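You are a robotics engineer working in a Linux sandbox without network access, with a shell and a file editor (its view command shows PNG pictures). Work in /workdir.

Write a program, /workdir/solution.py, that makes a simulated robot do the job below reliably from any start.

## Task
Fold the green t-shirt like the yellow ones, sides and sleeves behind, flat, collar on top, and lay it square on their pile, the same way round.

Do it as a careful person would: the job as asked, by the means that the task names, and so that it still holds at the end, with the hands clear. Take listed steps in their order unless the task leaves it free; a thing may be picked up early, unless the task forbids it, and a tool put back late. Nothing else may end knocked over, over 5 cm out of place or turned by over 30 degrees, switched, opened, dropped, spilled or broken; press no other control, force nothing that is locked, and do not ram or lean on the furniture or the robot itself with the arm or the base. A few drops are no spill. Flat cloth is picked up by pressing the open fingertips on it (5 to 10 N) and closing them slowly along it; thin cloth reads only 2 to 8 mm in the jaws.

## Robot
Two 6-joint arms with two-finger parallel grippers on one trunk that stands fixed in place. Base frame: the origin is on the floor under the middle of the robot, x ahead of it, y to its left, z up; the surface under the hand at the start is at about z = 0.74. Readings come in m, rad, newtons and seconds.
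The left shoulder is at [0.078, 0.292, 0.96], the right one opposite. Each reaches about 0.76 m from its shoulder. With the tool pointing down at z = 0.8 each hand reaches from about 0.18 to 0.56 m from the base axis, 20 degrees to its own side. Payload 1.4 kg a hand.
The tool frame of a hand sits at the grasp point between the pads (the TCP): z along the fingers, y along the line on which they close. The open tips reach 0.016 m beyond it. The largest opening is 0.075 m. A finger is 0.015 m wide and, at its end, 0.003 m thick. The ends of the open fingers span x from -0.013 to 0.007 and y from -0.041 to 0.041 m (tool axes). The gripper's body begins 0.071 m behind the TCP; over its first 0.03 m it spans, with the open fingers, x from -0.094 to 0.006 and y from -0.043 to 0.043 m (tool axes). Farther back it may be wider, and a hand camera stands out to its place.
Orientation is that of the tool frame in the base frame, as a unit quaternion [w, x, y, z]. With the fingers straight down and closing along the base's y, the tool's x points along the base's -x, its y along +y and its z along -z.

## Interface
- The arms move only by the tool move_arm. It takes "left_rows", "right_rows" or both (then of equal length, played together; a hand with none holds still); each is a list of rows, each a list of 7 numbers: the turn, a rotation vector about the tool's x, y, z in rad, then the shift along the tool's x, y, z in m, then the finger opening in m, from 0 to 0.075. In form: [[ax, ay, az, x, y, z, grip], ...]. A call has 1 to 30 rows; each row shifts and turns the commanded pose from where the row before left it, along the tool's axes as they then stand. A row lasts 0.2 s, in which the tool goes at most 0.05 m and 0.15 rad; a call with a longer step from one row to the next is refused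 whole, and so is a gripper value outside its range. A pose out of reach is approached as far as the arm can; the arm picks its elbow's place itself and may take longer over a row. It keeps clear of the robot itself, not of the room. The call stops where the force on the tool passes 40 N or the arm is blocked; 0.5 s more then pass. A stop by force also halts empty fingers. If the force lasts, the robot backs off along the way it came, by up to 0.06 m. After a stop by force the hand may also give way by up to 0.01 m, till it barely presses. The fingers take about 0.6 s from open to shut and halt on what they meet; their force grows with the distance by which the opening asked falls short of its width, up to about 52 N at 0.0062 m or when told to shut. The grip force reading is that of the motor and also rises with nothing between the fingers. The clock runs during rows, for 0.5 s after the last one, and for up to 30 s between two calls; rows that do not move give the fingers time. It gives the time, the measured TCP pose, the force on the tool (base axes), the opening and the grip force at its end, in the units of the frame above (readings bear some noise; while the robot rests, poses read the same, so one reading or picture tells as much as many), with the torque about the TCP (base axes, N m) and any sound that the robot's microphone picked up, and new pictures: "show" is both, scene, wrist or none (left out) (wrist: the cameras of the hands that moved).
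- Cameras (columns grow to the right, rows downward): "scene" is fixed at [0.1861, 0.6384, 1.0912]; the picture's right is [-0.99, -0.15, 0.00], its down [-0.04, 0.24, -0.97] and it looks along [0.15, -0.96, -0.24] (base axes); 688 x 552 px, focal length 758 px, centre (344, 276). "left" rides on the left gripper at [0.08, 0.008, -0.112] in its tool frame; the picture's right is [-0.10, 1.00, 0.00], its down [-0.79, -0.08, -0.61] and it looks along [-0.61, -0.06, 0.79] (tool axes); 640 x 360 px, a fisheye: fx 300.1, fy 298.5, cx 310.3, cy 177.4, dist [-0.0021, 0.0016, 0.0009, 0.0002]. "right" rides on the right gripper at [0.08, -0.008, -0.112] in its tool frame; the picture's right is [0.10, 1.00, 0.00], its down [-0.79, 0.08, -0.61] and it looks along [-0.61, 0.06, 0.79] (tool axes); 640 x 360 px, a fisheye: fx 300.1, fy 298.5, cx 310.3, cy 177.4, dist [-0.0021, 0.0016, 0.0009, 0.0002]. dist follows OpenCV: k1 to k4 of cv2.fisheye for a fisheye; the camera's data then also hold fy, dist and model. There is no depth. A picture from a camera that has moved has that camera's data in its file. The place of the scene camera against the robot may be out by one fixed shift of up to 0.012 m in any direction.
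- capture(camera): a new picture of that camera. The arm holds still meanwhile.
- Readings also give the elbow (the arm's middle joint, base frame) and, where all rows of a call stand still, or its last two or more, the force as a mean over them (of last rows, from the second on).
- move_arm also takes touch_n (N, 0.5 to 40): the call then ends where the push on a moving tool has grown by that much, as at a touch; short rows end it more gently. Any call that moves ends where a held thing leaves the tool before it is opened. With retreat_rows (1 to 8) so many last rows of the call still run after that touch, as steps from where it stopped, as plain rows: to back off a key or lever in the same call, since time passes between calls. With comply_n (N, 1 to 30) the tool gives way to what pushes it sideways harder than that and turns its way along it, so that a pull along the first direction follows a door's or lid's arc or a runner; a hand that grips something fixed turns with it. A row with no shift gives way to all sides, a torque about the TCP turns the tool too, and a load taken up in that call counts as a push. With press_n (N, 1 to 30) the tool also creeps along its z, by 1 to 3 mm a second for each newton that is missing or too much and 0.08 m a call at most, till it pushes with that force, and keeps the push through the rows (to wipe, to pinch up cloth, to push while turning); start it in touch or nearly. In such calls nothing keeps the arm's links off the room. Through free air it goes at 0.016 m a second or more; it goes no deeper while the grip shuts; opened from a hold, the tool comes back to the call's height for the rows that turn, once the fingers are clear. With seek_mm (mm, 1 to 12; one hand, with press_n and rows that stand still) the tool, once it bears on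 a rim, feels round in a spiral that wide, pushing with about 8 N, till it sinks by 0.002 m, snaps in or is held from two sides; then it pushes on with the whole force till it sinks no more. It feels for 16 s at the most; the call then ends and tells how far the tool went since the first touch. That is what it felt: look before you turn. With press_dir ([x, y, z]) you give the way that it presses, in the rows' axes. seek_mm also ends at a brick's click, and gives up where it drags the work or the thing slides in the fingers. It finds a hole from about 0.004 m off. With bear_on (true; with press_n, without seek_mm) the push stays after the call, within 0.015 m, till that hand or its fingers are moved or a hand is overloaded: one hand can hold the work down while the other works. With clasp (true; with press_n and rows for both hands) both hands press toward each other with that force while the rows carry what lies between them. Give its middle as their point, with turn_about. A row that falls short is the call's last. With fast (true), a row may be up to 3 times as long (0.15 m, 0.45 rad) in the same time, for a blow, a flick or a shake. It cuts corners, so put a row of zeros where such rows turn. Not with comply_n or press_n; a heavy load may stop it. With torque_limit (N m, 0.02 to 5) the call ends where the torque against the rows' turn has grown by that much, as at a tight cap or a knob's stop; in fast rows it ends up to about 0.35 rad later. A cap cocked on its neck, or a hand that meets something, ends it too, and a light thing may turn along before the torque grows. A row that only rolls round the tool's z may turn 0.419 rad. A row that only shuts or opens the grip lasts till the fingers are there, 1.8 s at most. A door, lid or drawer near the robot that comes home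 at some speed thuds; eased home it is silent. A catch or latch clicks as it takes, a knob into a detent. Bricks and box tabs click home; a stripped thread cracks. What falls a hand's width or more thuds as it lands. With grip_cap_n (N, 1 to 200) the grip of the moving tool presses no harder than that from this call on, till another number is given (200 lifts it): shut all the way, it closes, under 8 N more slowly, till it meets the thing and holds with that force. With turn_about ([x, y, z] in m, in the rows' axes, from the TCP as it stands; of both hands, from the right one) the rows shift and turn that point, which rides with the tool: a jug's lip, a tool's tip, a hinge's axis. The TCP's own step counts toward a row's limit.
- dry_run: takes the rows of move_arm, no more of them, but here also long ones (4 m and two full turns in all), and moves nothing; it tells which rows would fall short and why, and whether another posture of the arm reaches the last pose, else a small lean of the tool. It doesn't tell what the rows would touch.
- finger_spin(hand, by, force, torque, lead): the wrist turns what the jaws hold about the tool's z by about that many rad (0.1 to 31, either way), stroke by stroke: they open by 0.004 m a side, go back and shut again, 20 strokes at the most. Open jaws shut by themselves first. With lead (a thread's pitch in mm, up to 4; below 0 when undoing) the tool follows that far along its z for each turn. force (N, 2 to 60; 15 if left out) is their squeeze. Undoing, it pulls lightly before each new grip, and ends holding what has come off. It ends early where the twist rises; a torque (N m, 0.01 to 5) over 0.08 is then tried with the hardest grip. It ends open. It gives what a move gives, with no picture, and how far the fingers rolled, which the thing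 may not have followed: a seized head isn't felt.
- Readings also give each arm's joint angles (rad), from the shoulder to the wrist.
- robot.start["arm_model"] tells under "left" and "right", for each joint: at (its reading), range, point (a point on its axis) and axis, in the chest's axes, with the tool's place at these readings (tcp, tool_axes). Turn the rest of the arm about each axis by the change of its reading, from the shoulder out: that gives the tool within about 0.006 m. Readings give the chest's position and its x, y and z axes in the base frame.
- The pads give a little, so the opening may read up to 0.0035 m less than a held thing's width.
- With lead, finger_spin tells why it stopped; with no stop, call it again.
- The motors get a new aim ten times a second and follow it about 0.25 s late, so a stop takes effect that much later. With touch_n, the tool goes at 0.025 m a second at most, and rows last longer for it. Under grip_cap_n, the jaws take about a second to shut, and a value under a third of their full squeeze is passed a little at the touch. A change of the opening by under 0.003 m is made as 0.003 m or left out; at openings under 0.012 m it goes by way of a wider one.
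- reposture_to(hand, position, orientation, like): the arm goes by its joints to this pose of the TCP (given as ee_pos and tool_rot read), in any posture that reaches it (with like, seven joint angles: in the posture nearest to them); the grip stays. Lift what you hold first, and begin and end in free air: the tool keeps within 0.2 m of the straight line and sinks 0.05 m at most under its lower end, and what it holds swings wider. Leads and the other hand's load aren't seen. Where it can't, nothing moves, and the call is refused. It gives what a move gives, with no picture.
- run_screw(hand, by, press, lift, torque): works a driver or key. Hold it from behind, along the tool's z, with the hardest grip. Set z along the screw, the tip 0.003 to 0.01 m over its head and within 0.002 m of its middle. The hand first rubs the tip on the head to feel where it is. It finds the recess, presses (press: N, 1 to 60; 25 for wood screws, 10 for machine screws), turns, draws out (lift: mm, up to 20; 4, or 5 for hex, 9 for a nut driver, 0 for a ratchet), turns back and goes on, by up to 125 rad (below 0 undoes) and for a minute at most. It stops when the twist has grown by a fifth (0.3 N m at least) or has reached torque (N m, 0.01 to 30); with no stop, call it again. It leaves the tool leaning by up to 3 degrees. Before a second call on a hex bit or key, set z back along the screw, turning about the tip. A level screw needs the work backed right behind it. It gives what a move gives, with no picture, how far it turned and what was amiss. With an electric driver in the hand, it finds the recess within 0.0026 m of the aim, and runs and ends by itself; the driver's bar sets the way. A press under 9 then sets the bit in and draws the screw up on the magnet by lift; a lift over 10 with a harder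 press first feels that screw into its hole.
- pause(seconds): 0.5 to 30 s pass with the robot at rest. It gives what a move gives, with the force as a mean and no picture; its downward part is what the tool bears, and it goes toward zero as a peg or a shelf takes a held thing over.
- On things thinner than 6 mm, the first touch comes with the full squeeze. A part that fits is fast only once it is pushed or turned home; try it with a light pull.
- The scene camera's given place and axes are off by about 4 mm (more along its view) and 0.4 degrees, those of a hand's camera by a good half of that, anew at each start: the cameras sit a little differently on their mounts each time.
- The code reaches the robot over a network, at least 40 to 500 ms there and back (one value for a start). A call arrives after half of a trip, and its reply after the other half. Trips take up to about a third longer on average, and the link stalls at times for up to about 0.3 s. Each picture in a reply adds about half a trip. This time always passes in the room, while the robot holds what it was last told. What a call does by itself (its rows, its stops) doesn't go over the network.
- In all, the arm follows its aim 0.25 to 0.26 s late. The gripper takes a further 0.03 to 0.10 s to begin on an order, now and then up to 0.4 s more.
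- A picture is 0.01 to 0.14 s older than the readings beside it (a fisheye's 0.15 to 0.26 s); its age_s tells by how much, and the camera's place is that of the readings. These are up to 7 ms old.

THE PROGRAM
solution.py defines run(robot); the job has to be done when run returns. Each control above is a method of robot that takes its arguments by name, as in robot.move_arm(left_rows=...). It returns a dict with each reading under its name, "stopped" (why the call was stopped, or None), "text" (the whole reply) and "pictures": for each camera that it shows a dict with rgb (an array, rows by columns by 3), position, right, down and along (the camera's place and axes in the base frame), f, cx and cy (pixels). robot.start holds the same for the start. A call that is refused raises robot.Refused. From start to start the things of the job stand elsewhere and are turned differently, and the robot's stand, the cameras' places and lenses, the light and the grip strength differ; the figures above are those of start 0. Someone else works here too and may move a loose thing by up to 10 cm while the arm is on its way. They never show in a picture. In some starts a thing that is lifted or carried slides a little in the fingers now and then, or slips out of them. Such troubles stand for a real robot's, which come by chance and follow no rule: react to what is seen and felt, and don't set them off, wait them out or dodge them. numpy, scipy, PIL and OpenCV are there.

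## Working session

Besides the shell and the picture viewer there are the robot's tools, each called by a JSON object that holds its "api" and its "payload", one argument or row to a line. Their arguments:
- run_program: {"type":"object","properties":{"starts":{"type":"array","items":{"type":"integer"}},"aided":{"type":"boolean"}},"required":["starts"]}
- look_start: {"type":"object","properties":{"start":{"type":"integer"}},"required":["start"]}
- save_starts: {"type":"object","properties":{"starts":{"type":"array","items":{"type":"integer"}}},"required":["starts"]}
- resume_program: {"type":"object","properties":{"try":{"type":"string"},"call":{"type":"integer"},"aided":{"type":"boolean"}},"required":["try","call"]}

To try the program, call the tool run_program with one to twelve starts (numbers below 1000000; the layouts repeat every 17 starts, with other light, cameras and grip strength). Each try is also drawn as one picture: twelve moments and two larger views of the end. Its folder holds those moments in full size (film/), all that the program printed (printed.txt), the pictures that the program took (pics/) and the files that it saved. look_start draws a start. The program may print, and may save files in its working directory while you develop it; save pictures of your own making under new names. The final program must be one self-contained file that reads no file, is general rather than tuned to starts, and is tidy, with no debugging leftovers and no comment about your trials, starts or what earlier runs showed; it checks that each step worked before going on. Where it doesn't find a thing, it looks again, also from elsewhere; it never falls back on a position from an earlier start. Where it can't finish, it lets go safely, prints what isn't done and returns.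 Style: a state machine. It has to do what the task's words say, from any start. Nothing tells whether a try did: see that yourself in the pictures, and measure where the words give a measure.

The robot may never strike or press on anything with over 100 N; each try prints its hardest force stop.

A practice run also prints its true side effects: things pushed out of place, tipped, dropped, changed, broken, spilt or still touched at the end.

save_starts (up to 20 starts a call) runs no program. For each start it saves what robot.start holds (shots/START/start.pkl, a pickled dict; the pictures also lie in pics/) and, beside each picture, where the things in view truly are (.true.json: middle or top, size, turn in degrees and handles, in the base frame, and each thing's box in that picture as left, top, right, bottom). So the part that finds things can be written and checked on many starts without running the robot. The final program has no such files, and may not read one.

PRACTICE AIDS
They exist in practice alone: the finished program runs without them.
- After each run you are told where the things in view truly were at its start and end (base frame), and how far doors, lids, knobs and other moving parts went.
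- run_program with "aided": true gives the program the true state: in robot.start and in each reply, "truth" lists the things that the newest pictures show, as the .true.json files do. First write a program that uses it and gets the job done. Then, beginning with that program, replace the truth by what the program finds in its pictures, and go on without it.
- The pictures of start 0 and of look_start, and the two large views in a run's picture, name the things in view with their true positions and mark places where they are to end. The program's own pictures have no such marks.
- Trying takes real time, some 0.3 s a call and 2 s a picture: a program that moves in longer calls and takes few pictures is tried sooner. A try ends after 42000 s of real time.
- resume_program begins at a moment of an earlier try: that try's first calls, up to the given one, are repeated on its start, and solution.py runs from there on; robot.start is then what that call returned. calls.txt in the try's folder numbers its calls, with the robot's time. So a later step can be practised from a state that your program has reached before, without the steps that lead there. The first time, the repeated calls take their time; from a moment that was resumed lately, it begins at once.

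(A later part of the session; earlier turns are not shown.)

```bash
cd /workdir && cat src/d_job.py
```

```text
# ------------------------------------------------------------------ the job

HALF_WIDTH = 0.085      # of the shirt with its sides folded in
LENGTH = 0.396          # from the hem to the collar's tips
ROLL = 0.01             # height of the rim where the cloth is folded
CORNERS = np.array([[-.5, -.5], [.5, -.5], [.5, .5], [-.5, .5]])
CUFF_OVER = {"right": 0.024, "left": 0.017}     # how far past the shirt's middle each cuff is laid
SHEAR = 0.009           # the upper half creeps sideways by this much when the shirt is folded and towed
SHORT = np.array([0.043, -0.003])   # the tow ends this far off the pile, which leaves room for a last, measured pull
# For each try at the shoulders: the opening, the outer finger's dip in degrees, and how far from the hem
# the line lies about which each shoulder's place is mirrored.
SHOULDER_PINCHES = [(0.033, 3, 0.192), (0.039, 7, 0.196), (0.052, 7, 0.199), (0.045, 10, 0.197)]


class Job:
    """The state machine. Each state does one step, checks it, and returns the next state."""

    def __init__(self, robot):
        self.hands = Hands(robot)
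        self.seen = [View(self.hands, hand, robot.start["pictures"][hand]) for hand in HANDS]
        self.table_edge = self.shirt = self.neck = self.hem = self.bulge = self.pack = self.size = None
        self.spread = ["right", "left"]     # the sides that are not folded in yet
        self.visits = {}

    def run(self):
        # For each state: how often it may be entered, and where to go on when it fails.
        rules = {self.survey: (3, self.survey),
                 self.check_shirt: (12, self.check_shirt),
                 self.centre: (4, self.check_shirt),
                 self.fold_side: (6, self.check_shirt),
                 self.check_strip: (10, self.check_strip),
                 self.tuck: (4, self.check_strip),
                 self.fold_half: (len(SHOULDER_PINCHES), self.check_strip),
                 self.check_pack: (8, self.check_pack),
                 self.tow: (4, self.check_pack),
                 self.check_pile: (8, self.check_pack),
                 self.square: (3, self.check_pile)}
        state = self.survey
        while state is not None:
            most, fallback = rules[state]
            self.visits[state] = self.tried(state) + 1
            if self.tried(state) > most:
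                print("Not done: the shirt is not folded and square on the pile;",
                      f"the step '{state.__name__}' did not work.")
                break
            try:
                state = state()
            except (Failed, self.hands.robot.Refused) as error:
                print(f"{state.__name__}: {error}")
                state = fallback
                self.hands.let_go()
        self.hands.travel(HOME, OPEN)

    def tried(self, state):
        return self.visits.get(state, 0)

    @property
    def pile(self):
        return self.hands.pile

    # Looking

    def look_over(self, place):
        """Both hands look down on the table round this place."""
        shift = np.r_[np.clip(place - np.array([0.43, 0]), [-0.08, -0.05], [0.04, 0.05]), 0, 0, 0, 0]
        poses = {hand: [0.43, 0.17, 0.98, -78, 10, -5] if hand in self.spread else [0.43, 0.145, 0.96, -78, 10, 2]
                 for hand in HANDS}
        self.seen = self.hands.look({hand: mirrored(pose, hand) + shift for hand, pose in poses.items()}, 0.02)
        return self.seen

    def look_round(self, place):
        """The right hand looks down on this place from two opposite sides."""
        out = Spot(*place, bearing(place - self.hands.arms["right"].foot))
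        poses = [out.pose(-0.05, -side * 0.03, 0.28, 85 * side, -12 * side, -10) for side in (1, -1)]
        poses.sort(key=lambda pose: abs(pose[3] - self.hands.here("right", out.heading)[3]))
        self.seen = [self.hands.look({"right": pose}, OPEN)[0] for pose in poses]
        return self.seen

    def set_pile(self, views):
        pile = find_pile(views)
        if pile is None:
            raise Failed("the pile is not in sight")
        self.hands.pile = pile

    def set_pack(self, near, level):
        pack, size = find_pack(self.look_round(near), self.pack, level + ROLL)
        if pack is None:
            raise Failed("the folded shirt is not in sight")
        self.pack, self.size = pack, size

    def outline(self):
        """The shirt's outline with the sides folded so far."""
        low, high = (SIDE[side] * (1 if side in self.spread else HALF_WIDTH) for side in ("right", "left"))
        return np.clip(SHIRT, [-1, low], [1, high])

    def locate(self):
        """Look again where the shirt lies."""
        views, outline = self.look_over(self.shirt.world([0.2, 0])), self.outline()
        rough, score = search(views, "green", CLOTH, outline, self.shirt.heading + np.arange(-30, 31, 3))
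        if score < 0.4:
            raise Failed("the green shirt is not in sight")
        self.shirt = fit_part(rim_points(views, CLOTH), rough, outline, [0.2, 0], 0.3)

    def work_spot(self):
        """Where both hands reach all of the shirt, and it lies on the table and clear of the pile."""
        rim = blend(SHIRT, 60)
        for y in np.arange(0.008, 0.1, 0.008):
            spot = Spot(np.clip(self.table_edge + 0.016, 0.25, 0.275), y, -1)
            if self.pile.distance(np.c_[spot.world(rim), [TABLE] * len(rim)]).min() > 0.022:
                break
        return spot.moved(0, -0.012) if self.spread == ["left"] else spot

    def off_centre(self):
        hem, collar = self.work_spot().local(self.shirt.world([[0, 0], [LENGTH, 0]]))
        slack = 1 + 0.3 * self.tried(self.centre) + 0.5 * (2 - len(self.spread))
        return max(abs(hem[0]) / 0.018, abs(hem[1]) / 0.025, abs(collar[1]) / 0.035) > slack

    # States

    def survey(self):
        """Find the shirt and the pile; each new try looks from elsewhere."""
        aside = [(0, 0), (0.07, 0.08), (-0.04, -0.08)][self.tried(self.survey) - 1]
        views = self.seen + self.hands.look({"left": [0.37 + aside[0], 0.06 + aside[1], 0.96, -10, 0, 0],
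                                             "right": [0.33 + aside[0], -0.40 + aside[1], 1.0, -5, 0, 0]}, OPEN)
        rough, score = search(views, "yellow", PILE_RIM, FOLDED)
        if score < 0.2:
            raise Failed("the pile is not in sight")
        pile_views = self.look_round(rough.origin)
        self.shirt = find_shirt(views + self.look_over(np.add([0.43, 0], aside)))
        if self.shirt is None:
            raise Failed("the green shirt is not in sight")
        self.table_edge = find_table_edge(self.seen)
        self.set_pile(pile_views)
        return self.centre if self.off_centre() else self.fold_side

    def check_shirt(self):
        self.locate()
        return self.centre if self.off_centre() else self.fold_side if self.spread else self.check_strip

    def centre(self):
        """Slide the shirt to the work spot, pressing where it is drawn rather than pushed."""
        shirt, goal = self.shirt, self.work_spot()
        cloth = np.mgrid[0.02:0.38:0.04, -0.14:0.15:0.04].reshape(2, -1).T
        moves = shirt.local(goal.world(cloth)) - cloth
        moves /= np.linalg.norm(moves, axis=1, keepdims=True) + 0.01

        def pushing(u):
            offsets = cloth - np.c_[0 * cloth[:, 0] + u, 0.115 * np.sign(cloth[:, 1])]
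            return (np.linalg.norm(offsets, axis=1) + (offsets * moves).sum(1)).sum()

        def way(hand, u):
            k, v = SIDE[hand], 0.115 if hand in self.spread else 0.062
            first, last = (spot.pose(u, k * v, 0, -45 * k) for spot in (shirt, goal))
            return blend([first, last + 0.1 * (last - first)], 7)

        choices = [{hand: way(hand, u) for hand in HANDS} for u in sorted((0.05, 0.13, 0.22, 0.3), key=pushing)]
        self.hands.slide(self.hands.best_plan(choices, [[25, 1, 20]] * 2), 6, 0.045)
        self.shirt = goal
        return self.check_shirt

    def fold_side(self):
        """Fold one side onto the back: its own hand takes the cuff, the other one the hem's corner."""
        side = self.spread[0]
        k, other, points = SIDE[side], OTHER[side], rim_points(self.seen, CLOTH)
        sleeve = fit_part(points, self.shirt, SHIRT, [0.285, k * 0.21], 0.07)
        hem = fit_part(points, self.shirt, SHIRT, [0.02, k * 0.14], 0.07)
        edges = {side: sleeve.moved(0.283, k * 0.2275, k * 121), other: hem.moved(0.024, k * 0.1505, k * 90)}
        cuff = arc(edges[side].pose(-0.007, 0, 0, -90 * k, 0, 5),
                   self.shirt.pose(0.273, -k * CUFF_OVER[side], 0.02, -20 * k, 15 * k, 10), 0.115)
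        choices = [{side: cuff, other: arc(edges[other].pose(-0.007, 0, 0, (about - 90) * k),
                                           hem.pose(0.024, k * 0.034, 0.016, about * k, tilt * k), 0.045)}
                   for about, tilt in ((0, 15), (165, -15))]
        paths = self.hands.pinch(self.hands.best_plan(choices, [LEVEL, LOOSE, LOOSE]), edges, 0.028)
        self.spread.pop(0)
        self.lay_over(paths, dict.fromkeys([other, side], self.shirt.shift(0, -k * 0.03, 0.016)))
        return self.check_shirt if self.spread else self.check_strip

    def lay_over(self, paths, wipes):
        """Carry a flap over and let it go. If that is cut short, the hands that still hold finish one by one."""
        hands = self.hands
        if hands.carry(paths):
            hands.release(wipes)
            return
        for hand in sorted(wipes, key=hands.holds):
            if hands.holds(hand):
                path = paths[hand]
                done = np.linalg.norm(path[:-1, :3] - hands.pose(hand)[:3], axis=1).argmin()
                rest = blend(np.vstack([hands.here(hand, path[done, 3]), path[done + 1:]]), len(path))
                hands.carry(hands.plan({hand: rest}, [FIXED, LOOSE, LOOSE])[0])
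            hands.release({hand: wipes[hand]})
            hands.travel({hand: PARKED[hand]})

    def check_strip(self):
        """With both sides folded in, nothing may stand out sideways."""
        self.locate()
        self.neck = fit_part(rim_points(self.seen, CLOTH), self.shirt, SHIRT, [0.39, 0], 0.065)
        local = np.vstack([points[SIDE[view.hand] * points[:, 1] > 0] for view in self.seen
                           for points in [self.shirt.local(rim_points([view], TABLE + ROLL))]])
        local = local[(abs(local - [0.2, 0]) < [0.24, 0.27]).all(1)]
        lower = local[abs(local[:, 0] - 0.07) < 0.05, 1]
        sides, end = [lower[k * lower > 0.045] for k in (1, -1)], local[(abs(local) < [0.035, 0.06]).all(1), 0]
        if min(map(len, [*sides, end])) < 3:
            raise Failed("the shirt's hem is not in sight")
        self.hem = self.shirt.moved(np.median(end), sum(map(np.median, sides)) / 2)
        self.bulge = local[np.argsort(abs(local[:, 1]))[-3]]
        if abs(self.bulge[1]) > HALF_WIDTH + 0.028 and self.tried(self.tuck) < 4:
            return self.tuck
        return self.centre if self.off_centre() else self.fold_half

    def tuck(self):
        """Fold in what still stands out."""
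        u, v = self.bulge
        hand = "left" if v > 0 else "right"
        k, u = SIDE[hand], max(u, 0.028) if u < 0.2 else u - 0.012
        edge = self.shirt.moved(u, v, 90 * k)
        edge = onto_rim(rim_points(self.seen, CLOTH), edge, 0.01, 0.04) or edge
        beyond = abs(self.shirt.local(edge.origin)[1]) - HALF_WIDTH
        path = arc(edge.pose(-0.007, 0, 0, -90 * k),
                   self.shirt.pose(u, k * min(HALF_WIDTH + 0.03 - beyond, 0.055), 0.018, 0, 15 * k), 0.65 * beyond)
        self.hands.go({OTHER[hand]: PARKED[OTHER[hand]]})
        paths = self.hands.best_plan([{hand: path}], [LEVEL, LOOSE, LOOSE])
        self.lay_over(self.hands.pinch(paths, {hand: edge}, 0.028), {hand: edge.shift(-0.03, 0, 0.016)})
        return self.check_strip

    def fold_half(self):
        """Take the shoulders and lay them on the hem, which brings the front and the collar to the top."""
        hands, hem = self.hands, self.hem.moved(0, -SHEAR)
        edges = {hand: self.neck.moved(0.381, k * 0.073, k * 15) for hand, k in SIDE.items()}
        opening, dip, mirror = SHOULDER_PINCHES[self.tried(self.fold_half) - 1]

        def onto(points, spot):
            return onto_shoulder(points, spot, np.sign(self.neck.local(spot.origin)[1]))

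        def plan():
            wishes, span = {}, np.linalg.norm(edges["left"].origin - edges["right"].origin)
            for hand, k in SIDE.items():
                first = edges[hand].pose(-0.003 - opening / 2, 0, 0, -90 * k, -dip * k, 20)
                landing = 2 * mirror - hem.local(edges[hand].origin)[0]
                last = hem.pose(landing, k * (span / 2 - 0.005), 0.03, -95 * k, 20 * k, 25)
                wishes[hand] = first + np.outer(blend([0, 0.07, 0.26, 0.5, 0.77, 1], 16), last - first)
                wishes[hand][:, 2] += blend([0, 0.068, 0.129, 0.15, 0.088, 0], 16)
            return hands.best_plan([wishes], [LEVEL, LOOSE, LOOSE])

        hands.hover(plan(), CLOTH, opening + 0.016)
        for view in hands.views(HANDS):
            edges[view.hand] = onto(rim_points([view], CLOTH), edges[view.hand])
        if None in edges.values():
            raise Failed("a shoulder is not where it was")
        paths = hands.pinch(plan(), edges, opening, onto=onto, tries=1, force=9)
        if not hands.carry(paths, 0.028):
            done = np.linalg.norm(paths["right"][:, :3] - hands.pose("right")[:3], axis=1).argmin()
            if done < 12 or not hands.reply["stopped"] and not all(map(hands.holds, HANDS)):
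                self.lay_back({hand: path[done::-1] for hand, path in paths.items()})
                raise Failed("the shoulders did not get over, and were laid back")
            hands.follow({hand: path[done:] for hand, path in paths.items()})
        hands.release({hand: hem.shift(-0.032, 0.01 * k, 0.016) for hand, k in SIDE.items()}, 0.024)
        self.pack = hem.moved(0.08, 0, 180)
        return self.check_pack

    def lay_back(self, paths):
        """Lay the shoulders down along these paths, a little beyond their ends, which draws the cloth taut."""
        wishes = {hand: path + blend([np.zeros(6), np.r_[self.neck.shift(0.018, 0.008 * SIDE[hand], 0.008), 0, 0, 0]],
                                     len(path)) for hand, path in paths.items()}
        self.hands.follow(self.hands.plan(wishes, [FIXED, LOOSE])[0], step=0.02)
        self.hands.release({hand: self.neck.shift(0.015, 0.008 * k, 0.016) for hand, k in SIDE.items()})

    def check_pack(self):
        """The shirt has to be folded in half. Look where it and the pile are now."""
        self.hands.go({"left": PARKED["left"]})
        if not self.tried(self.tow):
            self.set_pile(self.look_round(self.pile.origin))
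        self.set_pack(self.pack.origin, TABLE)
        if self.size[0] > 0.8 * LENGTH and not self.tried(self.tow):
            return self.check_strip
        return self.check_pile if np.linalg.norm(self.pile.local(self.pack.origin)) < 0.08 else self.tow

    def tow(self):
        """Draw the folded shirt by a corner of its fold round in a curve and up onto the pile."""
        hands, pack, pile = self.hands, self.pack, self.pile
        corner = onto_corner(rim_points(self.seen, TABLE + ROLL), pack.moved(*-self.size / 2, -135), 0.04, 0.06)
        if corner is None:
            raise Failed("the folded shirt's corner is not in sight")
        wish = corner.pose(-0.016, -0.008, 0, 75, 0, 8)
        paths = hands.best_plan([{"right": wish[None]}], [LEVEL])
        (aim,) = hands.pinch(paths, {"right": corner}, 0.052, TABLE + ROLL, onto_corner)["right"]
        start = hands.here("right")
        held = pack.local((wish + start - aim)[:2] - 0.01 * corner.axes[:, 0])
        turning = wrapped(pile.heading - pack.heading + 90) - 90
        first = Spot(*start[:2], pack.heading + bearing(held))
        last = Spot(*pile.world(held + SHORT), first.heading + turning)
        places, headings, heights = tow_path(first, last, pile, hands.arms["right"].foot)
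        count = len(places)
        wish = np.c_[places, TABLE + heights, start[3] + headings - headings[0] + blend([0, 12, 12, 12, 12], count),
                     blend([0, 10, 25, 25, 20], count), [8] * count]
        wish[0] = start
        paths, _ = hands.plan({"right": wish}, [FIXED] + [[10, 20, 20]] * 6)
        arrived = hands.carry(paths, 0.022)
        if arrived:
            hands.catch_up("right", paths["right"][-1])
        done = np.linalg.norm(places - hands.pose("right")[:2], axis=1).argmin()
        towed = Spot(*places[done], headings[done])
        self.pack = towed.moved(-np.linalg.norm(held), 0, -bearing(held))
        hands.release({"right": towed.shift(0.04, 0, 0.012)}, 0.035)
        return self.check_pile if arrived else self.check_pack

    def check_pile(self):
        """The shirt has to lie square on the pile, the same way round, and be of its size."""
        self.set_pack(self.pile.origin, PILE_TOP)
        self.hands.pile = follow_pile(self.seen, self.pile)
        wanted = np.array([Pile.length, Pile.width])
        off = abs(self.pile.local(self.pack.world(CORNERS * self.size)) - CORNERS * wanted).max()
        pulled = self.tried(self.square)
        if off > 0.015 + 0.003 * pulled and pulled < 3 and self.pulls():
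            return self.square
        print("Done: the folded shirt lies square on the pile." if max(off, *abs(self.size - wanted)) < 0.025 else
              "Not done: the folded shirt lies on the pile, but does not match it.",
              f"It measures {100 * self.size[1]:.1f} by {100 * self.size[0]:.1f} cm;",
              f"its edges are up to {100 * off:.1f} cm off the pile's.")
        return None

    def pulls(self):
        """Places on the fold, each with the pull there that would square the shirt better; the best comes first.

        Only the fold gives a hold on all layers. A pull moves the shirt along it and turns it by its moment."""
        drag_centre, gyration, weights, found = 0.015, 0.06, np.array([0.6, 1, 0.1]), []
        turning = wrapped(self.pile.heading - self.pack.heading)
        fold = self.pack.moved(-self.size[0] / 2, 0)
        midway = fold.moved(max(self.size[0] / 2 - 0.004, 0.092), 0, turning / 2)
        needed = weights * np.r_[midway.local(self.pile.origin), np.radians(turning)]
        for v in np.linspace(-0.06, 0.06, 13):
            hold = np.array([-0.077, v - drag_centre])
            across = np.array([-hold[1], hold[0]])
            ways = np.radians(bearing(hold) + np.arange(-24, 25, 3))
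            forces = np.c_[np.cos(ways), np.sin(ways)]
            motions = weights * np.c_[forces, forces @ across / gyration ** 2]
            motion = max(motions / np.linalg.norm(motions, axis=1, keepdims=True), key=needed.dot)
            motion = motion * max(motion @ needed, 0)
            gain = np.linalg.norm(needed) - max(np.linalg.norm(needed - motion), 0.003)
            if gain > 0.0035:
                *shift, angle = motion / weights
                found.append((gain - 0.02 * abs(v), fold.moved(0, v, 180), midway.axes @ (shift + angle * across)))
        return [pull[1:] for pull in sorted(found, key=lambda pull: -pull[0])]

    def square(self):
        """Pinch the shirt's fold and draw it into line with the pile."""
        hands = self.hands
        overrun = 0.008 if self.tried(self.square) == 1 else 0.012
        for edge, pull in self.pulls():
            choices = []
            for side in (1, -1):
                first = edge.pose(-0.013, 0, Pile.height + 0.008, 90 * side)
                last = first + np.r_[pull - overrun * edge.axes[:, 0], 0.017, 0, 12 * side, 0]
                choices.append({"right": arc(first, last, 0.008, 5)})
            try:
                path = hands.best_plan(choices, [LEVEL, [5, 15, 15]])["right"]
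            except Failed:
                continue
            (aim,) = hands.pinch({"right": path[:1]}, {"right": edge}, 0.039, PILE_TOP + ROLL, onto_fold)["right"]
            hands.carry({"right": path + aim - path[0]}, 0.012)
            hands.release({"right": edge.shift(0.04, 0, 0.012)}, 0.035)
            return self.check_pile
        raise Failed("the hand does not reach the shirt's fold")


def run(robot):
    Job(robot).run()
```

```bash
cd /workdir && cat src/a_motion.py src/c_hands.py
```

```text
"""Fold the green t-shirt and lay it on the pile of yellow ones."""
import cv2
import numpy as np
from scipy.optimize import least_squares
from scipy.spatial.transform import Rotation

HANDS = ("left", "right")
SIDE = {"left": 1, "right": -1}
OTHER = {"left": "right", "right": "left"}
TABLE = 0.740
UP = np.array([0.0, 0.0, 1.0])


class Failed(Exception):
    """A step did not work."""


# ------------------------------------------------------------------ poses
# A pose is (x, y, z, heading, tilt, lean): the place of the fingertips and three angles in degrees.
# At zero angles the fingers point down and close along y. The heading turns them about the vertical,
# the tilt points them along the line on which they close, and the lean points them across that line.

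DOWN = np.diag([-1.0, 1.0, -1.0])
TIP = np.array([-0.003, 0.0, 0.016])


def turn(vector):
    return Rotation.from_rotvec(vector).as_matrix()


def turn_vector(matrix):
    return Rotation.from_matrix(matrix).as_rotvec()


def to_frames(poses):
    """TCP places and tool axes of poses."""
    poses = np.atleast_2d(poses)
    axes = Rotation.from_euler("ZXY", poses[:, 3:6] * [1, 1, -1], degrees=True).as_matrix() @ DOWN
    return poses[:, :3] - axes @ TIP, axes


def to_pose(place, axes):
    angles = Rotation.from_matrix(axes @ DOWN).as_euler("ZXY", degrees=True) * [1, 1, -1]
    return np.r_[place + axes @ TIP, angles]


def blend(knots, count):
    """count evenly spread samples of the polyline through knots."""
    knots = np.asarray(knots, float)
    at = np.linspace(0, len(knots) - 1, count)
    return np.maximum(0, 1 - abs(at[:, None] - np.arange(len(knots)))) @ knots


def wrapped(degrees):
    return (degrees + 180) % 360 - 180


def bearing(vector):
    return np.degrees(np.arctan2(vector[1], vector[0]))


def raised(pose, by):
    return np.asarray(pose, float) + [0, 0, by, 0, 0, 0]


# ------------------------------------------------------------------ arms

# Balls that cover the hand (x, y, z, radius in the tool frame): fingers, body, wrist, camera.
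HAND_BALLS = np.array([
    [-.005, 0, 0, .016], [-.015, 0, -.035, .028], [-.070, 0, -.050, .028],
    [-.014, -.022, -.071, .024], [-.014, .022, -.071, .024], [-.074, -.022, -.071, .024], [-.074, .022, -.071, .024],
    [-.044, 0, -.095, .036], [-.044, 0, -.135, .032], [-.044, 0, -.175, .036],
    [.020, 0, -.112, .008], [.050, 0, -.112, .008], [.083, 0, -.110, .020]])
RADII = np.r_[HAND_BALLS[:, 3], 0.036, 0.044, [0.038] * 6, 0.047, [0.04] * 4, 0.07]
# The hand's outermost corners, without and with its fingertips.
HAND_CORNERS = np.array([[x, side * y, z] for side in (-1, 1) for x, y, z in [
    (.006, .043, -.071), (-.094, .043, -.071), (-.094, .025, -.04), (.09, .005, -.1), (.095, .005, -.12)]])
ALL_CORNERS = np.vstack([HAND_CORNERS, [[x, y, .016] for x in (-.013, .007) for y in (-.016, .016)]])
BEAM = np.array([0.184, 0.876])     # front and top of the room kept round the beam that carries the arms
FARTHEST = 0.716                    # hands and cloth go no farther ahead, as a wall stands behind the table


class Arm:
    """Kinematics of one arm, the error of its readings, and what it was last told."""

    USED = [0, 1, 3, 4, 5, 6]

    def __init__(self, model, chest):
        self.zero = np.array(model["at"])[self.USED]
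        self.limits = np.array(model["range"])[self.USED]
        self.points = np.array(model["point"])[self.USED] + chest
        axes = np.array(model["axis"])[self.USED]
        self.axes = axes / np.linalg.norm(axes, axis=1, keepdims=True)
        self.tcp = np.array(model["tcp"]) + chest
        self.tool = Rotation.from_matrix(np.array(model["tool_axes"]).T).as_matrix()
        (place,), (tool,), (joints,) = self.forward(np.array([[0, 0, 0, 0, np.pi / 2, 0]]))
        self.side = -np.sign(self.axes[0, 2])
        self.foot = joints[0, :2]
        self.shoulder = np.array([joints[1, 0] - joints[0, 0], joints[1, 2]])
        forearm = joints[3] - joints[2]
        self.lengths = np.linalg.norm(joints[2] - joints[1]), np.linalg.norm(forearm), joints[4, 2] - joints[3, 2]
        self.kink = np.arctan2(forearm[0], forearm[2])
        self.wrist_to_tcp = tool.T @ (place - joints[3] - self.lengths[2] * UP)
        self.home_sway = 0
        self.home_sway = self.sway(np.array([[*self.foot + [0.3, 0], TABLE]]), DOWN[None])[1]
        self.error = np.zeros(3)      # by how much the three wrist joints are truly off their readings
        self.place = self.frame = self.grip = None

    def forward(self, q):
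        """TCP places, tool axes and joint places at the joint angles q (one set in each row)."""
        frame, shift, joints = np.tile(np.eye(3), (len(q), 1, 1)), np.zeros((len(q), 3)), []
        for i in range(6):
            joints.append(frame @ self.points[i] + shift)
            frame = frame @ turn(np.outer(q[:, i] - self.zero[i], self.axes[i]))
            shift = joints[-1] - frame @ self.points[i]
        return frame @ self.tcp + shift, frame @ self.tool, np.stack(joints, 1)

    def inverse(self, place, frame):
        """Joint angles, their margins to the limits (negative: out of reach), and the balls' middles."""
        upper, fore, last = self.lengths
        wrist = place - frame @ self.wrist_to_tcp
        flat = wrist[:, :2] - self.foot
        radius = np.linalg.norm(flat, axis=1)
        out = np.c_[flat / radius[:, None], 0 * radius]
        across = np.cross(UP, out)

        def ray(pitch):
            return np.sin(pitch)[:, None] * out + np.cos(pitch)[:, None] * UP

        fingers = frame[:, :, 2]
        pitch = np.arctan2((fingers * out).sum(1), fingers[:, 2]) % (2 * np.pi)
        span = np.c_[radius - last * np.sin(pitch), wrist[:, 2] - last * np.cos(pitch)] - self.shoulder
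        stretch = ((span ** 2).sum(1) - upper ** 2 - fore ** 2) / (2 * upper * fore)
        bend = np.arccos(np.clip(stretch, -1, 1))
        lift = np.arctan2(*span.T) - np.arctan2(fore * np.sin(bend), upper + fore * np.cos(bend))
        motor = ray(pitch - np.pi / 2)
        roll = np.einsum("ni,nij->nj", motor, frame)
        q = np.c_[-self.side * np.arctan2(flat[:, 1], flat[:, 0]), lift, bend - self.kink,
                  pitch - lift - bend + self.kink,
                  np.pi / 2 + self.side * np.arcsin(np.clip((fingers * across).sum(1), -1, 1)),
                  np.arctan2(-self.side * roll[:, 1], -roll[:, 0])]
        margins = np.c_[np.minimum(q - self.limits[:, 0], self.limits[:, 1] - q), 1.0 - stretch]
        shoulder = np.r_[self.foot, self.shoulder[1]] + self.shoulder[0] * out
        elbow = shoulder + upper * ray(lift)
        balls = np.concatenate([
            place[:, None] + HAND_BALLS[:, :3] @ frame.transpose(0, 2, 1),
            (wrist + 0.066 * motor)[:, None], (wrist - 0.05 * ray(pitch))[:, None],
            np.linspace(elbow + 0.06 * ray(lift + q[:, 2] - np.pi / 2), wrist - last * ray(pitch), 7, axis=1),
            np.linspace(shoulder, elbow, 5, axis=1)], axis=1)
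        return q, margins, balls

    def sway(self, places, frames):
        """The turn and the shift of the TCP for a radian at each of the three wrist joints."""
        q = self.inverse(places, frames)[0]
        azimuth, pitch = -self.side * q[:, 0], q[:, 1:4].sum(1)
        c, s = np.cos(azimuth), np.sin(azimuth)
        axes = np.stack([np.c_[-s, c, 0 * c], np.c_[-np.cos(pitch) * c, -np.cos(pitch) * s, np.sin(pitch)],
                         frames[:, :, 2]], 1)
        shifts = np.cross(axes, (frames @ self.wrist_to_tcp)[:, None])
        shifts[:, 0] -= self.lengths[2] * axes[:, 1]
        return axes, shifts - self.home_sway

    def as_read(self, poses):
        """What the readings show when the hand truly is at these poses."""
        places, frames = to_frames(poses)
        axes, shifts = self.sway(places, frames)
        return places - self.error @ shifts, turn(-self.error @ axes) @ frames

    def as_true(self, place, frame, error=None):
        """Where the hand truly is when the readings show this place and frame, or several of them."""
        error = self.error if error is None else error
        axes, shifts = self.sway(place.reshape(-1, 3), frame.reshape(-1, 3, 3))
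        return place + (error @ shifts).reshape(place.shape), turn(error @ axes).reshape(frame.shape) @ frame


class Body:
    """Plans and plays the motions of both arms."""

    def __init__(self, robot):
        self.robot = robot
        self.reply = robot.start
        chest = np.array(robot.start["chest position"])
        self.arms = {hand: Arm(robot.start["arm_model"][hand], chest) for hand in HANDS}
        self.pile = None
        for hand, arm in self.arms.items():
            arm.place, arm.frame = self.reading(hand)
            arm.grip = 0.075

    def reading(self, hand):
        w, x, y, z = self.reply[hand + "_tool_rot"]
        return np.array(self.reply[hand + "_ee_pos"], float), Rotation.from_quat([x, y, z, w]).as_matrix()

    def pose(self, hand):
        return to_pose(*self.arms[hand].as_true(*self.reading(hand)))

    def holds(self, hand):
        return self.reply[hand + "_gripper_width"] > 0.0007 and self.reply[hand + "_grasp_force"] > 3.5

    # Planning

    def shortfalls(self, frames):
        """By how much (m) motions lack reach, or room from the robot itself, the table, the wall and the pile."""
        read, true, lacks = {}, {}, []
        for hand, arm in self.arms.items():
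            places, axes = frames.get(hand, (arm.place[None], arm.frame[None]))
            _, margins, read[hand] = arm.inverse(places, axes)
            true[hand] = arm.inverse(*arm.as_true(places, axes))[2]
            if hand not in frames:
                continue
            corners = places[:, None] + ALL_CORNERS @ axes.transpose(0, 2, 1)
            bulk, beyond = corners[:, :len(HAND_CORNERS)], corners[..., ::2] - BEAM
            lacks += [0.15 * (0.13 - margins), 0.002 - beyond.max(-1), TABLE + 0.022 - bulk[..., 2],
                      corners[..., 0] - FARTHEST]
            if self.pile is not None:
                lacks.append(0.016 - self.pile.distance(bulk))
        for balls, room in ((read, 0.034), (true, 0.028)):
            apart = np.linalg.norm(balls["left"][:, :, None] - balls["right"][:, None], axis=-1)
            lacks.append((room + RADII[:, None] + RADII - apart).max(2))
        return np.maximum(0, np.concatenate([lack.ravel() for lack in lacks]))

    def plan(self, wishes, leeway):
        """Bend the angles of the wished paths as little as makes them possible.

        leeway gives, for knots along a path, the degrees of heading, tilt and lean that are cheap to give.
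        Returns the paths and their cost, which is infinite where they are still not possible."""
        hands = list(wishes)
        count = len(wishes[hands[0]])
        leeway = np.array(leeway, float)

        def paths(x):
            knots = x.reshape(len(hands), -1, 3) * leeway
            return {hand: wishes[hand] + np.c_[np.zeros((count, 3)), blend(knot, count)]
                    for hand, knot in zip(hands, knots)}

        def lacks(x):
            return self.shortfalls({hand: self.arms[hand].as_read(path) for hand, path in paths(x).items()})

        def residuals(x):
            changes = np.diff(x.reshape(len(hands), -1, 3) * leeway, axis=1) / 20
            return np.r_[x, changes.ravel(), lacks(x) / 0.002]

        fit = least_squares(residuals, np.zeros(len(hands) * leeway.size), max_nfev=25, ftol=1e-2)
        return paths(fit.x), 2 * fit.cost if lacks(fit.x).max() < 0.008 else np.inf

    def best_plan(self, choices, leeway):
        """The cheapest plan among several wishes; a cheap one is taken at once."""
        best, least = None, 45
        for wishes in choices:
            paths, cost = self.plan(wishes, leeway)
            if cost < least:
                best, least = paths, cost
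            if least < 5:
                break
        if best is None:
            raise Failed("the arms cannot make the move")
        return best

    # Moving

    def call(self, rows, **options):
        """Play rows. Returns whether they all ran."""
        self.reply = self.robot.move_arm(**{hand + "_rows": rows[hand] for hand in rows}, **options)
        whole = not self.reply["stopped"] and not any("out of reach" in key for key in self.reply)
        for hand, arm in self.arms.items():
            place, frame = self.reading(hand)
            if not whole and (hand in rows or hand in str(self.reply["stopped"])):
                arm.place, arm.frame = place, frame
            elif hand in rows and "press_n" in options:
                push = frame @ options["press_dir"]
                arm.place = arm.place + push * ((place - arm.place) @ push + 0.004)
        return whole

    def play(self, frames, grip=None, step=0.03, **options):
        """Move through frames, given as the readings would show them, in rows no longer than step."""
        most_turn = 0.28 if options.get("fast") else 0.13
        ways, effort = {}, 0
        for hand, (places, axes) in frames.items():
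            arm = self.arms[hand]
            places, axes = np.vstack([arm.place, places]), np.concatenate([arm.frame[None], axes])
            turns = turn_vector(axes[:-1].transpose(0, 2, 1) @ axes[1:])
            ways[hand] = places, axes, turns
            effort = np.maximum(effort, np.maximum(np.linalg.norm(np.diff(places, axis=0), axis=1) / step,
                                                   np.linalg.norm(turns, axis=1) / most_turn))
        total = np.r_[0, np.cumsum(effort + 1e-6)]
        at = np.interp(np.linspace(0, total[-1], int(total[-1]) + 2)[1:], total, np.arange(len(total)))
        for part in np.array_split(at, (len(at) + 29) // 30):
            rows = {hand: [] for hand in ways}
            for hand, (places, axes, turns) in ways.items():
                arm = self.arms[hand]
                arm.grip = arm.grip if grip is None else grip
                for t in part:
                    i = min(int(t), len(turns) - 1)
                    place, frame = places[i] + (t - i) * (places[i + 1] - places[i]), axes[i] @ turn((t - i) * turns[i])
                    rows[hand].append(np.r_[turn_vector(arm.frame.T @ frame), (place - arm.place) @ arm.frame,
                                            arm.grip].tolist())
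                    arm.place, arm.frame = place, frame
            if not self.call(rows, **options):
                return False
        return True

    def follow(self, paths, **options):
        return self.play({hand: self.arms[hand].as_read(path) for hand, path in paths.items()}, **options)

    def travel(self, goals, grip=None):
        """Go through free air to the goal poses, on ways that keep clear of everything."""
        hands, count = list(goals), 19
        ends, floors = [], []
        for hand in hands:
            arm = self.arms[hand]
            now, goal = (arm.place[None], arm.frame[None]), arm.as_read(goals[hand])
            ends.append([arm.inverse(*now)[0][0], arm.inverse(*goal)[0][0]])
            first, last = arm.place + arm.frame @ TIP, goals[hand][:3]
            ramp = np.linspace(0, 0.8, count) * np.linalg.norm((last - first)[:2])
            floors.append(np.minimum(np.minimum(first[2] + ramp, last[2] + ramp[::-1]) - 0.008, TABLE + 0.085))
        straight = np.array([blend(pair, 4) for pair in ends])

        def frames(x):
            knots = straight + np.pad(x.reshape(len(hands), 2, 6), [(0, 0), (1, 1), (0, 0)])
            return {hand: self.arms[hand].forward(blend(knot, count))[:2] for hand, knot in zip(hands, knots)}

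        def lacks(x):
            way = frames(x)
            low = [floor - (places + axes @ TIP)[:, 2] for floor, (places, axes) in zip(floors, way.values())]
            return np.r_[self.shortfalls(way), np.maximum(0, np.ravel(low))]

        x = np.zeros(12 * len(hands))
        if lacks(x).max() > 0.004:
            x = least_squares(lambda x: np.r_[x / 0.2, lacks(x) / 0.002], x, max_nfev=20, ftol=1e-2, x_scale=0.2).x
        if lacks(x).max() > 0.025 or not self.play(frames(x), grip, step=0.06, fast=True):
            return False
        for hand in hands:
            arm, (place, frame) = self.arms[hand], self.reading(hand)
            arm.place = (arm.place + place) / 2
            arm.frame = arm.frame @ turn(turn_vector(arm.frame.T @ frame) / 2)
        return True

    def still(self, hands, grips, **options):
        """Rows that only work the fingers."""
        for hand in hands:
            self.arms[hand].grip = grips[-1]
        return self.call({hand: [[0.0] * 6 + [float(grip)] for grip in grips] for hand in hands}, **options)


# ------------------------------------------------------------------ handling cloth

OPEN = 0.075
# Degrees of heading, tilt and lean that are cheap to give: none, with both fingertips on the table, in the air.
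FIXED, LEVEL, LOOSE = [0.1, 0.1, 0.1], [12, 1.2, 15], [22, 17, 25]


def mirrored(pose, hand):
    """A pose given for the left hand, for either hand."""
    return np.array(pose, float) * [1, SIDE[hand], 1, SIDE[hand], SIDE[hand], 1]


PARKED = {hand: mirrored([0.46, 0.33, 0.93, 0, 0, 10], hand) for hand in HANDS}
HOME = {hand: mirrored([0.34, 0.12, 0.96, 0, 0, 0], hand) for hand in HANDS}


def arc(first, last, height, count=11):
    """A path that rises steeply from one pose and sinks steeply to another."""
    time = np.linspace(0, 1, count)
    share = 0.5 * time + 0.25 * (1 - np.cos(np.pi * time))
    path = first + np.outer(share, last - first)
    path[:, 2] += height * (1 - abs(2 * share - 1) ** 1.4) ** (1 / 1.4)
    return path


def tow_path(first, last, pile, foot, count=24):
    """Places, headings and heights that take a towed corner from one spot on the table to another on the pile.

    The cloth follows like a trailer, whose drawbar is the shorter the higher the corner is held.
    The way ends nearly straight, which keeps the fold taut while the corner comes down.
    Where room is lacking, the last heading gives way rather than the place of the cloth's middle."""
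    reach, height, middle, sharpest = 0.61, 0.145, [-0.095, 0], np.array([51, 52, 52, 50, 42, 32, 12])

    def drive(x):
        step, spots = x[0] / count, [[*first.origin, np.radians(first.heading), 0.025]]
        for i, steering in enumerate(np.radians(blend(x[1:], count))):
            east, north, heading, lift = spots[-1]
            turning = np.sin(steering) * step / (0.165 - 0.4 * lift)
            course = heading + turning / 2 + steering
            place = np.array([east + step * np.cos(course), north + step * np.sin(course), TABLE])
            lift = min(np.interp(pile.distance(place), [0.03, 0.15], [height, 0.025]),
                       pile.height + 0.028 + 1.3 * step * (count - 1 - i))
            spots.append([*place[:2], heading + turning, lift])
        spots = np.array(spots)
        return spots[:, :2], np.degrees(spots[:, 2]), spots[:, 3]

    def residuals(x):
        places, headings, lifts = drive(x)
        missed = (Spot(*places[-1], headings[-1]).world(middle) - last.world(middle)) @ pile.axes / [0.007, 0.003]
        too_far, too_sharp = np.linalg.norm(places - foot, axis=1) - reach, abs(x[1:]) - sharpest
        outer_corner = places[:, 0] - np.sqrt(0.18 ** 2 - (lifts - 0.02) ** 2) * np.cos(np.radians(headings - 48))
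        past_pile = ((pile.local(places) - [0.11, 0.1]) * [1, -1]).min(1)
        excess = np.r_[too_far / 0.01, (outer_corner + 0.016 - FARTHEST) / 0.006, past_pile / 0.015, too_sharp / 5]
        return np.r_[missed, (headings[-1] + 2.5 - last.heading) / 3.7, np.maximum(excess, 0),
                     x[0] / 0.2, x[1:] / 48, np.diff(x[1:]) / 20]

    steering = np.clip((last.heading - first.heading) / 4, -45, 45)
    guess = np.r_[np.linalg.norm(last.origin - first.origin) * (1 + abs(steering) / 120), [steering] * len(sharpest)]
    return drive(least_squares(residuals, guess, x_scale=[0.1] + [20] * len(sharpest), max_nfev=60).x)


class Hands(Body):
    """Looks, presses, pinches, carries and lets go."""

    def go(self, goals, grip=None):
        for _ in range(2):
            if self.travel(goals, grip):
                return
        idle = {hand: PARKED[hand] for hand in HANDS}
        if not (self.travel(idle, grip) and self.travel(goals, grip)):
            raise Failed("an arm found no free way")

    def views(self, hands):
        self.call({hand: [[0.0] * 6 + [self.arms[hand].grip]] for hand in hands}, show="wrist")
        return [View(self, hand, self.reply["pictures"][hand]) for hand in hands]

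    def look(self, poses, opening):
        paths, _ = self.plan({hand: np.array([pose], float) for hand, pose in poses.items()}, [[15, 10, 8]])
        self.go({hand: path[0] for hand, path in paths.items()}, opening)
        return self.views(poses)

    def here(self, hand, heading=0):
        """The hand's place as measured and its angles as told, with the heading nearest to the given one."""
        arm = self.arms[hand]
        pose = np.r_[self.pose(hand)[:3], to_pose(*arm.as_true(arm.place, arm.frame))[3:]]
        pose[3] = heading + wrapped(pose[3] - heading)
        return pose

    def rise(self, hands, by=0.04):
        wishes = {hand: np.array([self.here(hand), raised(self.here(hand), by)]) for hand in hands}
        self.follow({hand: path[1:] for hand, path in self.plan(wishes, [FIXED, [8, 8, 8]])[0].items()})

    def hover(self, paths, level, opening):
        """Go a little above the places on this level where the paths begin."""
        wishes = {hand: np.array([np.r_[path[0, :2], level + 0.04, path[0, 3:]]]) for hand, path in paths.items()}
        self.go({hand: path[0] for hand, path in self.plan(wishes, [[3, 3, 3]])[0].items()}, opening)

    def downward(self, hands, force):
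        """The options that make these hands press straight down."""
        push = -sum(self.arms[hand].frame[2] for hand in hands)
        return {"press_n": force, "press_dir": (push / np.linalg.norm(push)).tolist()}

    def press(self, poses, level, force, opening):
        """Set the open fingertips down on cloth that is expected at this level."""
        paths = {}
        for hand, pose in poses.items():
            lowest_corner = abs(np.sin(np.radians(pose[4:]))) @ [opening / 2, 0.01]
            low = np.r_[pose[:2], level + 0.003 + lowest_corner, pose[3:]]
            paths[hand] = np.array([raised(low, 0.022), low])
        if not self.follow(paths, grip=opening, step=0.014):
            raise Failed("a hand did not get down to the cloth")
        for rows in (5, 3, 3):
            self.still(paths, [opening] * rows, **self.downward(paths, force))
            paths = [hand for hand in paths if self.reply[hand + "_wrist_force"][2] < 0.4 * force]
            if not paths:
                break

    def slide(self, paths, force, opening):
        """Press on the spread cloth and push it along the paths."""
        self.hover(paths, CLOTH + 0.005, opening)
        for view in self.views(paths):
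            if not view.sample(view.masks["green"], paths[view.hand][None, :1, :2], CLOTH).all():
                raise Failed("the cloth is not where it was")
        self.press({hand: path[0] for hand, path in paths.items()}, CLOTH, force, opening)
        for hand, path in paths.items():
            path[:, 2] = self.pose(hand)[2] - 0.003
        self.follow({hand: path[1:] for hand, path in paths.items()}, step=0.014, **self.downward(paths, force))
        self.rise(paths)

    def pinch(self, paths, edges, opening, level=CLOTH, onto=onto_rim, tries=3, force=7):
        """Pinch the cloth's rim where the paths begin, and return the paths from where it is held.

        edges are the spots on the rim there, with u outward. A hand that misses takes a deeper bite."""
        paths = {hand: path.copy() for hand, path in paths.items()}
        edges, empty = dict(edges), list(paths)
        self.hover(paths, level, min(opening + 0.016, OPEN))
        for deeper in 0.004 * np.arange(tries):
            for view in self.views(empty):
                hand = view.hand
                seen = onto(rim_points([view], level), edges[hand])
                if seen is None:
                    raise Failed("the cloth's edge is not where it was")
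                paths[hand][:, :2] += seen.origin - edges[hand].origin
                edges[hand] = seen
            outward = {hand: np.r_[edges[hand].axes[:, 0], 0, 0, 0, 0] for hand in empty}
            self.press({hand: paths[hand][0] - deeper * outward[hand] for hand in empty}, level, force, opening)
            self.still(empty, [0.0])
            for hand in filter(self.holds, empty):
                paths[hand] += np.outer(np.linspace(-deeper, 2.5 * deeper, len(paths[hand])), outward[hand])
            empty = [hand for hand in empty if not self.holds(hand)]
            if not empty:
                return paths
            opening = min(opening + 0.008, OPEN)
            self.rise(empty)
            self.still(empty, [opening])
        for hand in set(paths) - set(empty):
            self.rise([hand], 0.012)
            self.release({hand: edges[hand].shift(0.025, 0, 0.008)})
        raise Failed("the fingers got no hold of the cloth")

    def carry(self, paths, step=0.025):
        """Follow the paths with cloth in the hands. Returns whether it arrived in all of them."""
        return self.follow({hand: path[1:] for hand, path in paths.items()}, step=step) and all(map(self.holds, paths))

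    def catch_up(self, hand, goal):
        """Make up for the way by which the soft arm has fallen short of its goal."""
        short = goal[:3] - self.pose(hand)[:3]
        if np.linalg.norm(short) > 0.004:
            self.follow({hand: np.array([goal + np.r_[short, 0, 0, 0]])})

    def release(self, wipes, opening=0.02):
        """Open the fingers a little and draw them off by the wipes, which lays the pinched rim down flat."""
        self.still(wipes, [opening])
        wishes = {}
        for hand, wipe in wipes.items():
            clear = self.here(hand) + np.r_[wipe, 0, 0, 0]
            clear[0] = max(clear[0], BEAM[0] + 0.013)
            wishes[hand] = np.array([self.here(hand), clear, raised(clear, 0.03)])
        paths, _ = self.plan(wishes, [FIXED, [15, 15, 15], LOOSE])
        if not self.follow({hand: path[1:] for hand, path in paths.items()}, step=0.025):
            for hand in wipes:
                self.rise([hand])

    def let_go(self):
        """Open both hands gently and lift those that are down at the cloth."""
        for hand in HANDS:
            if self.arms[hand].grip < 0.02:
                self.still([hand], [0.025])
            if self.pose(hand)[2] < TABLE + 0.08:
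                self.rise([hand], 0.06)
```

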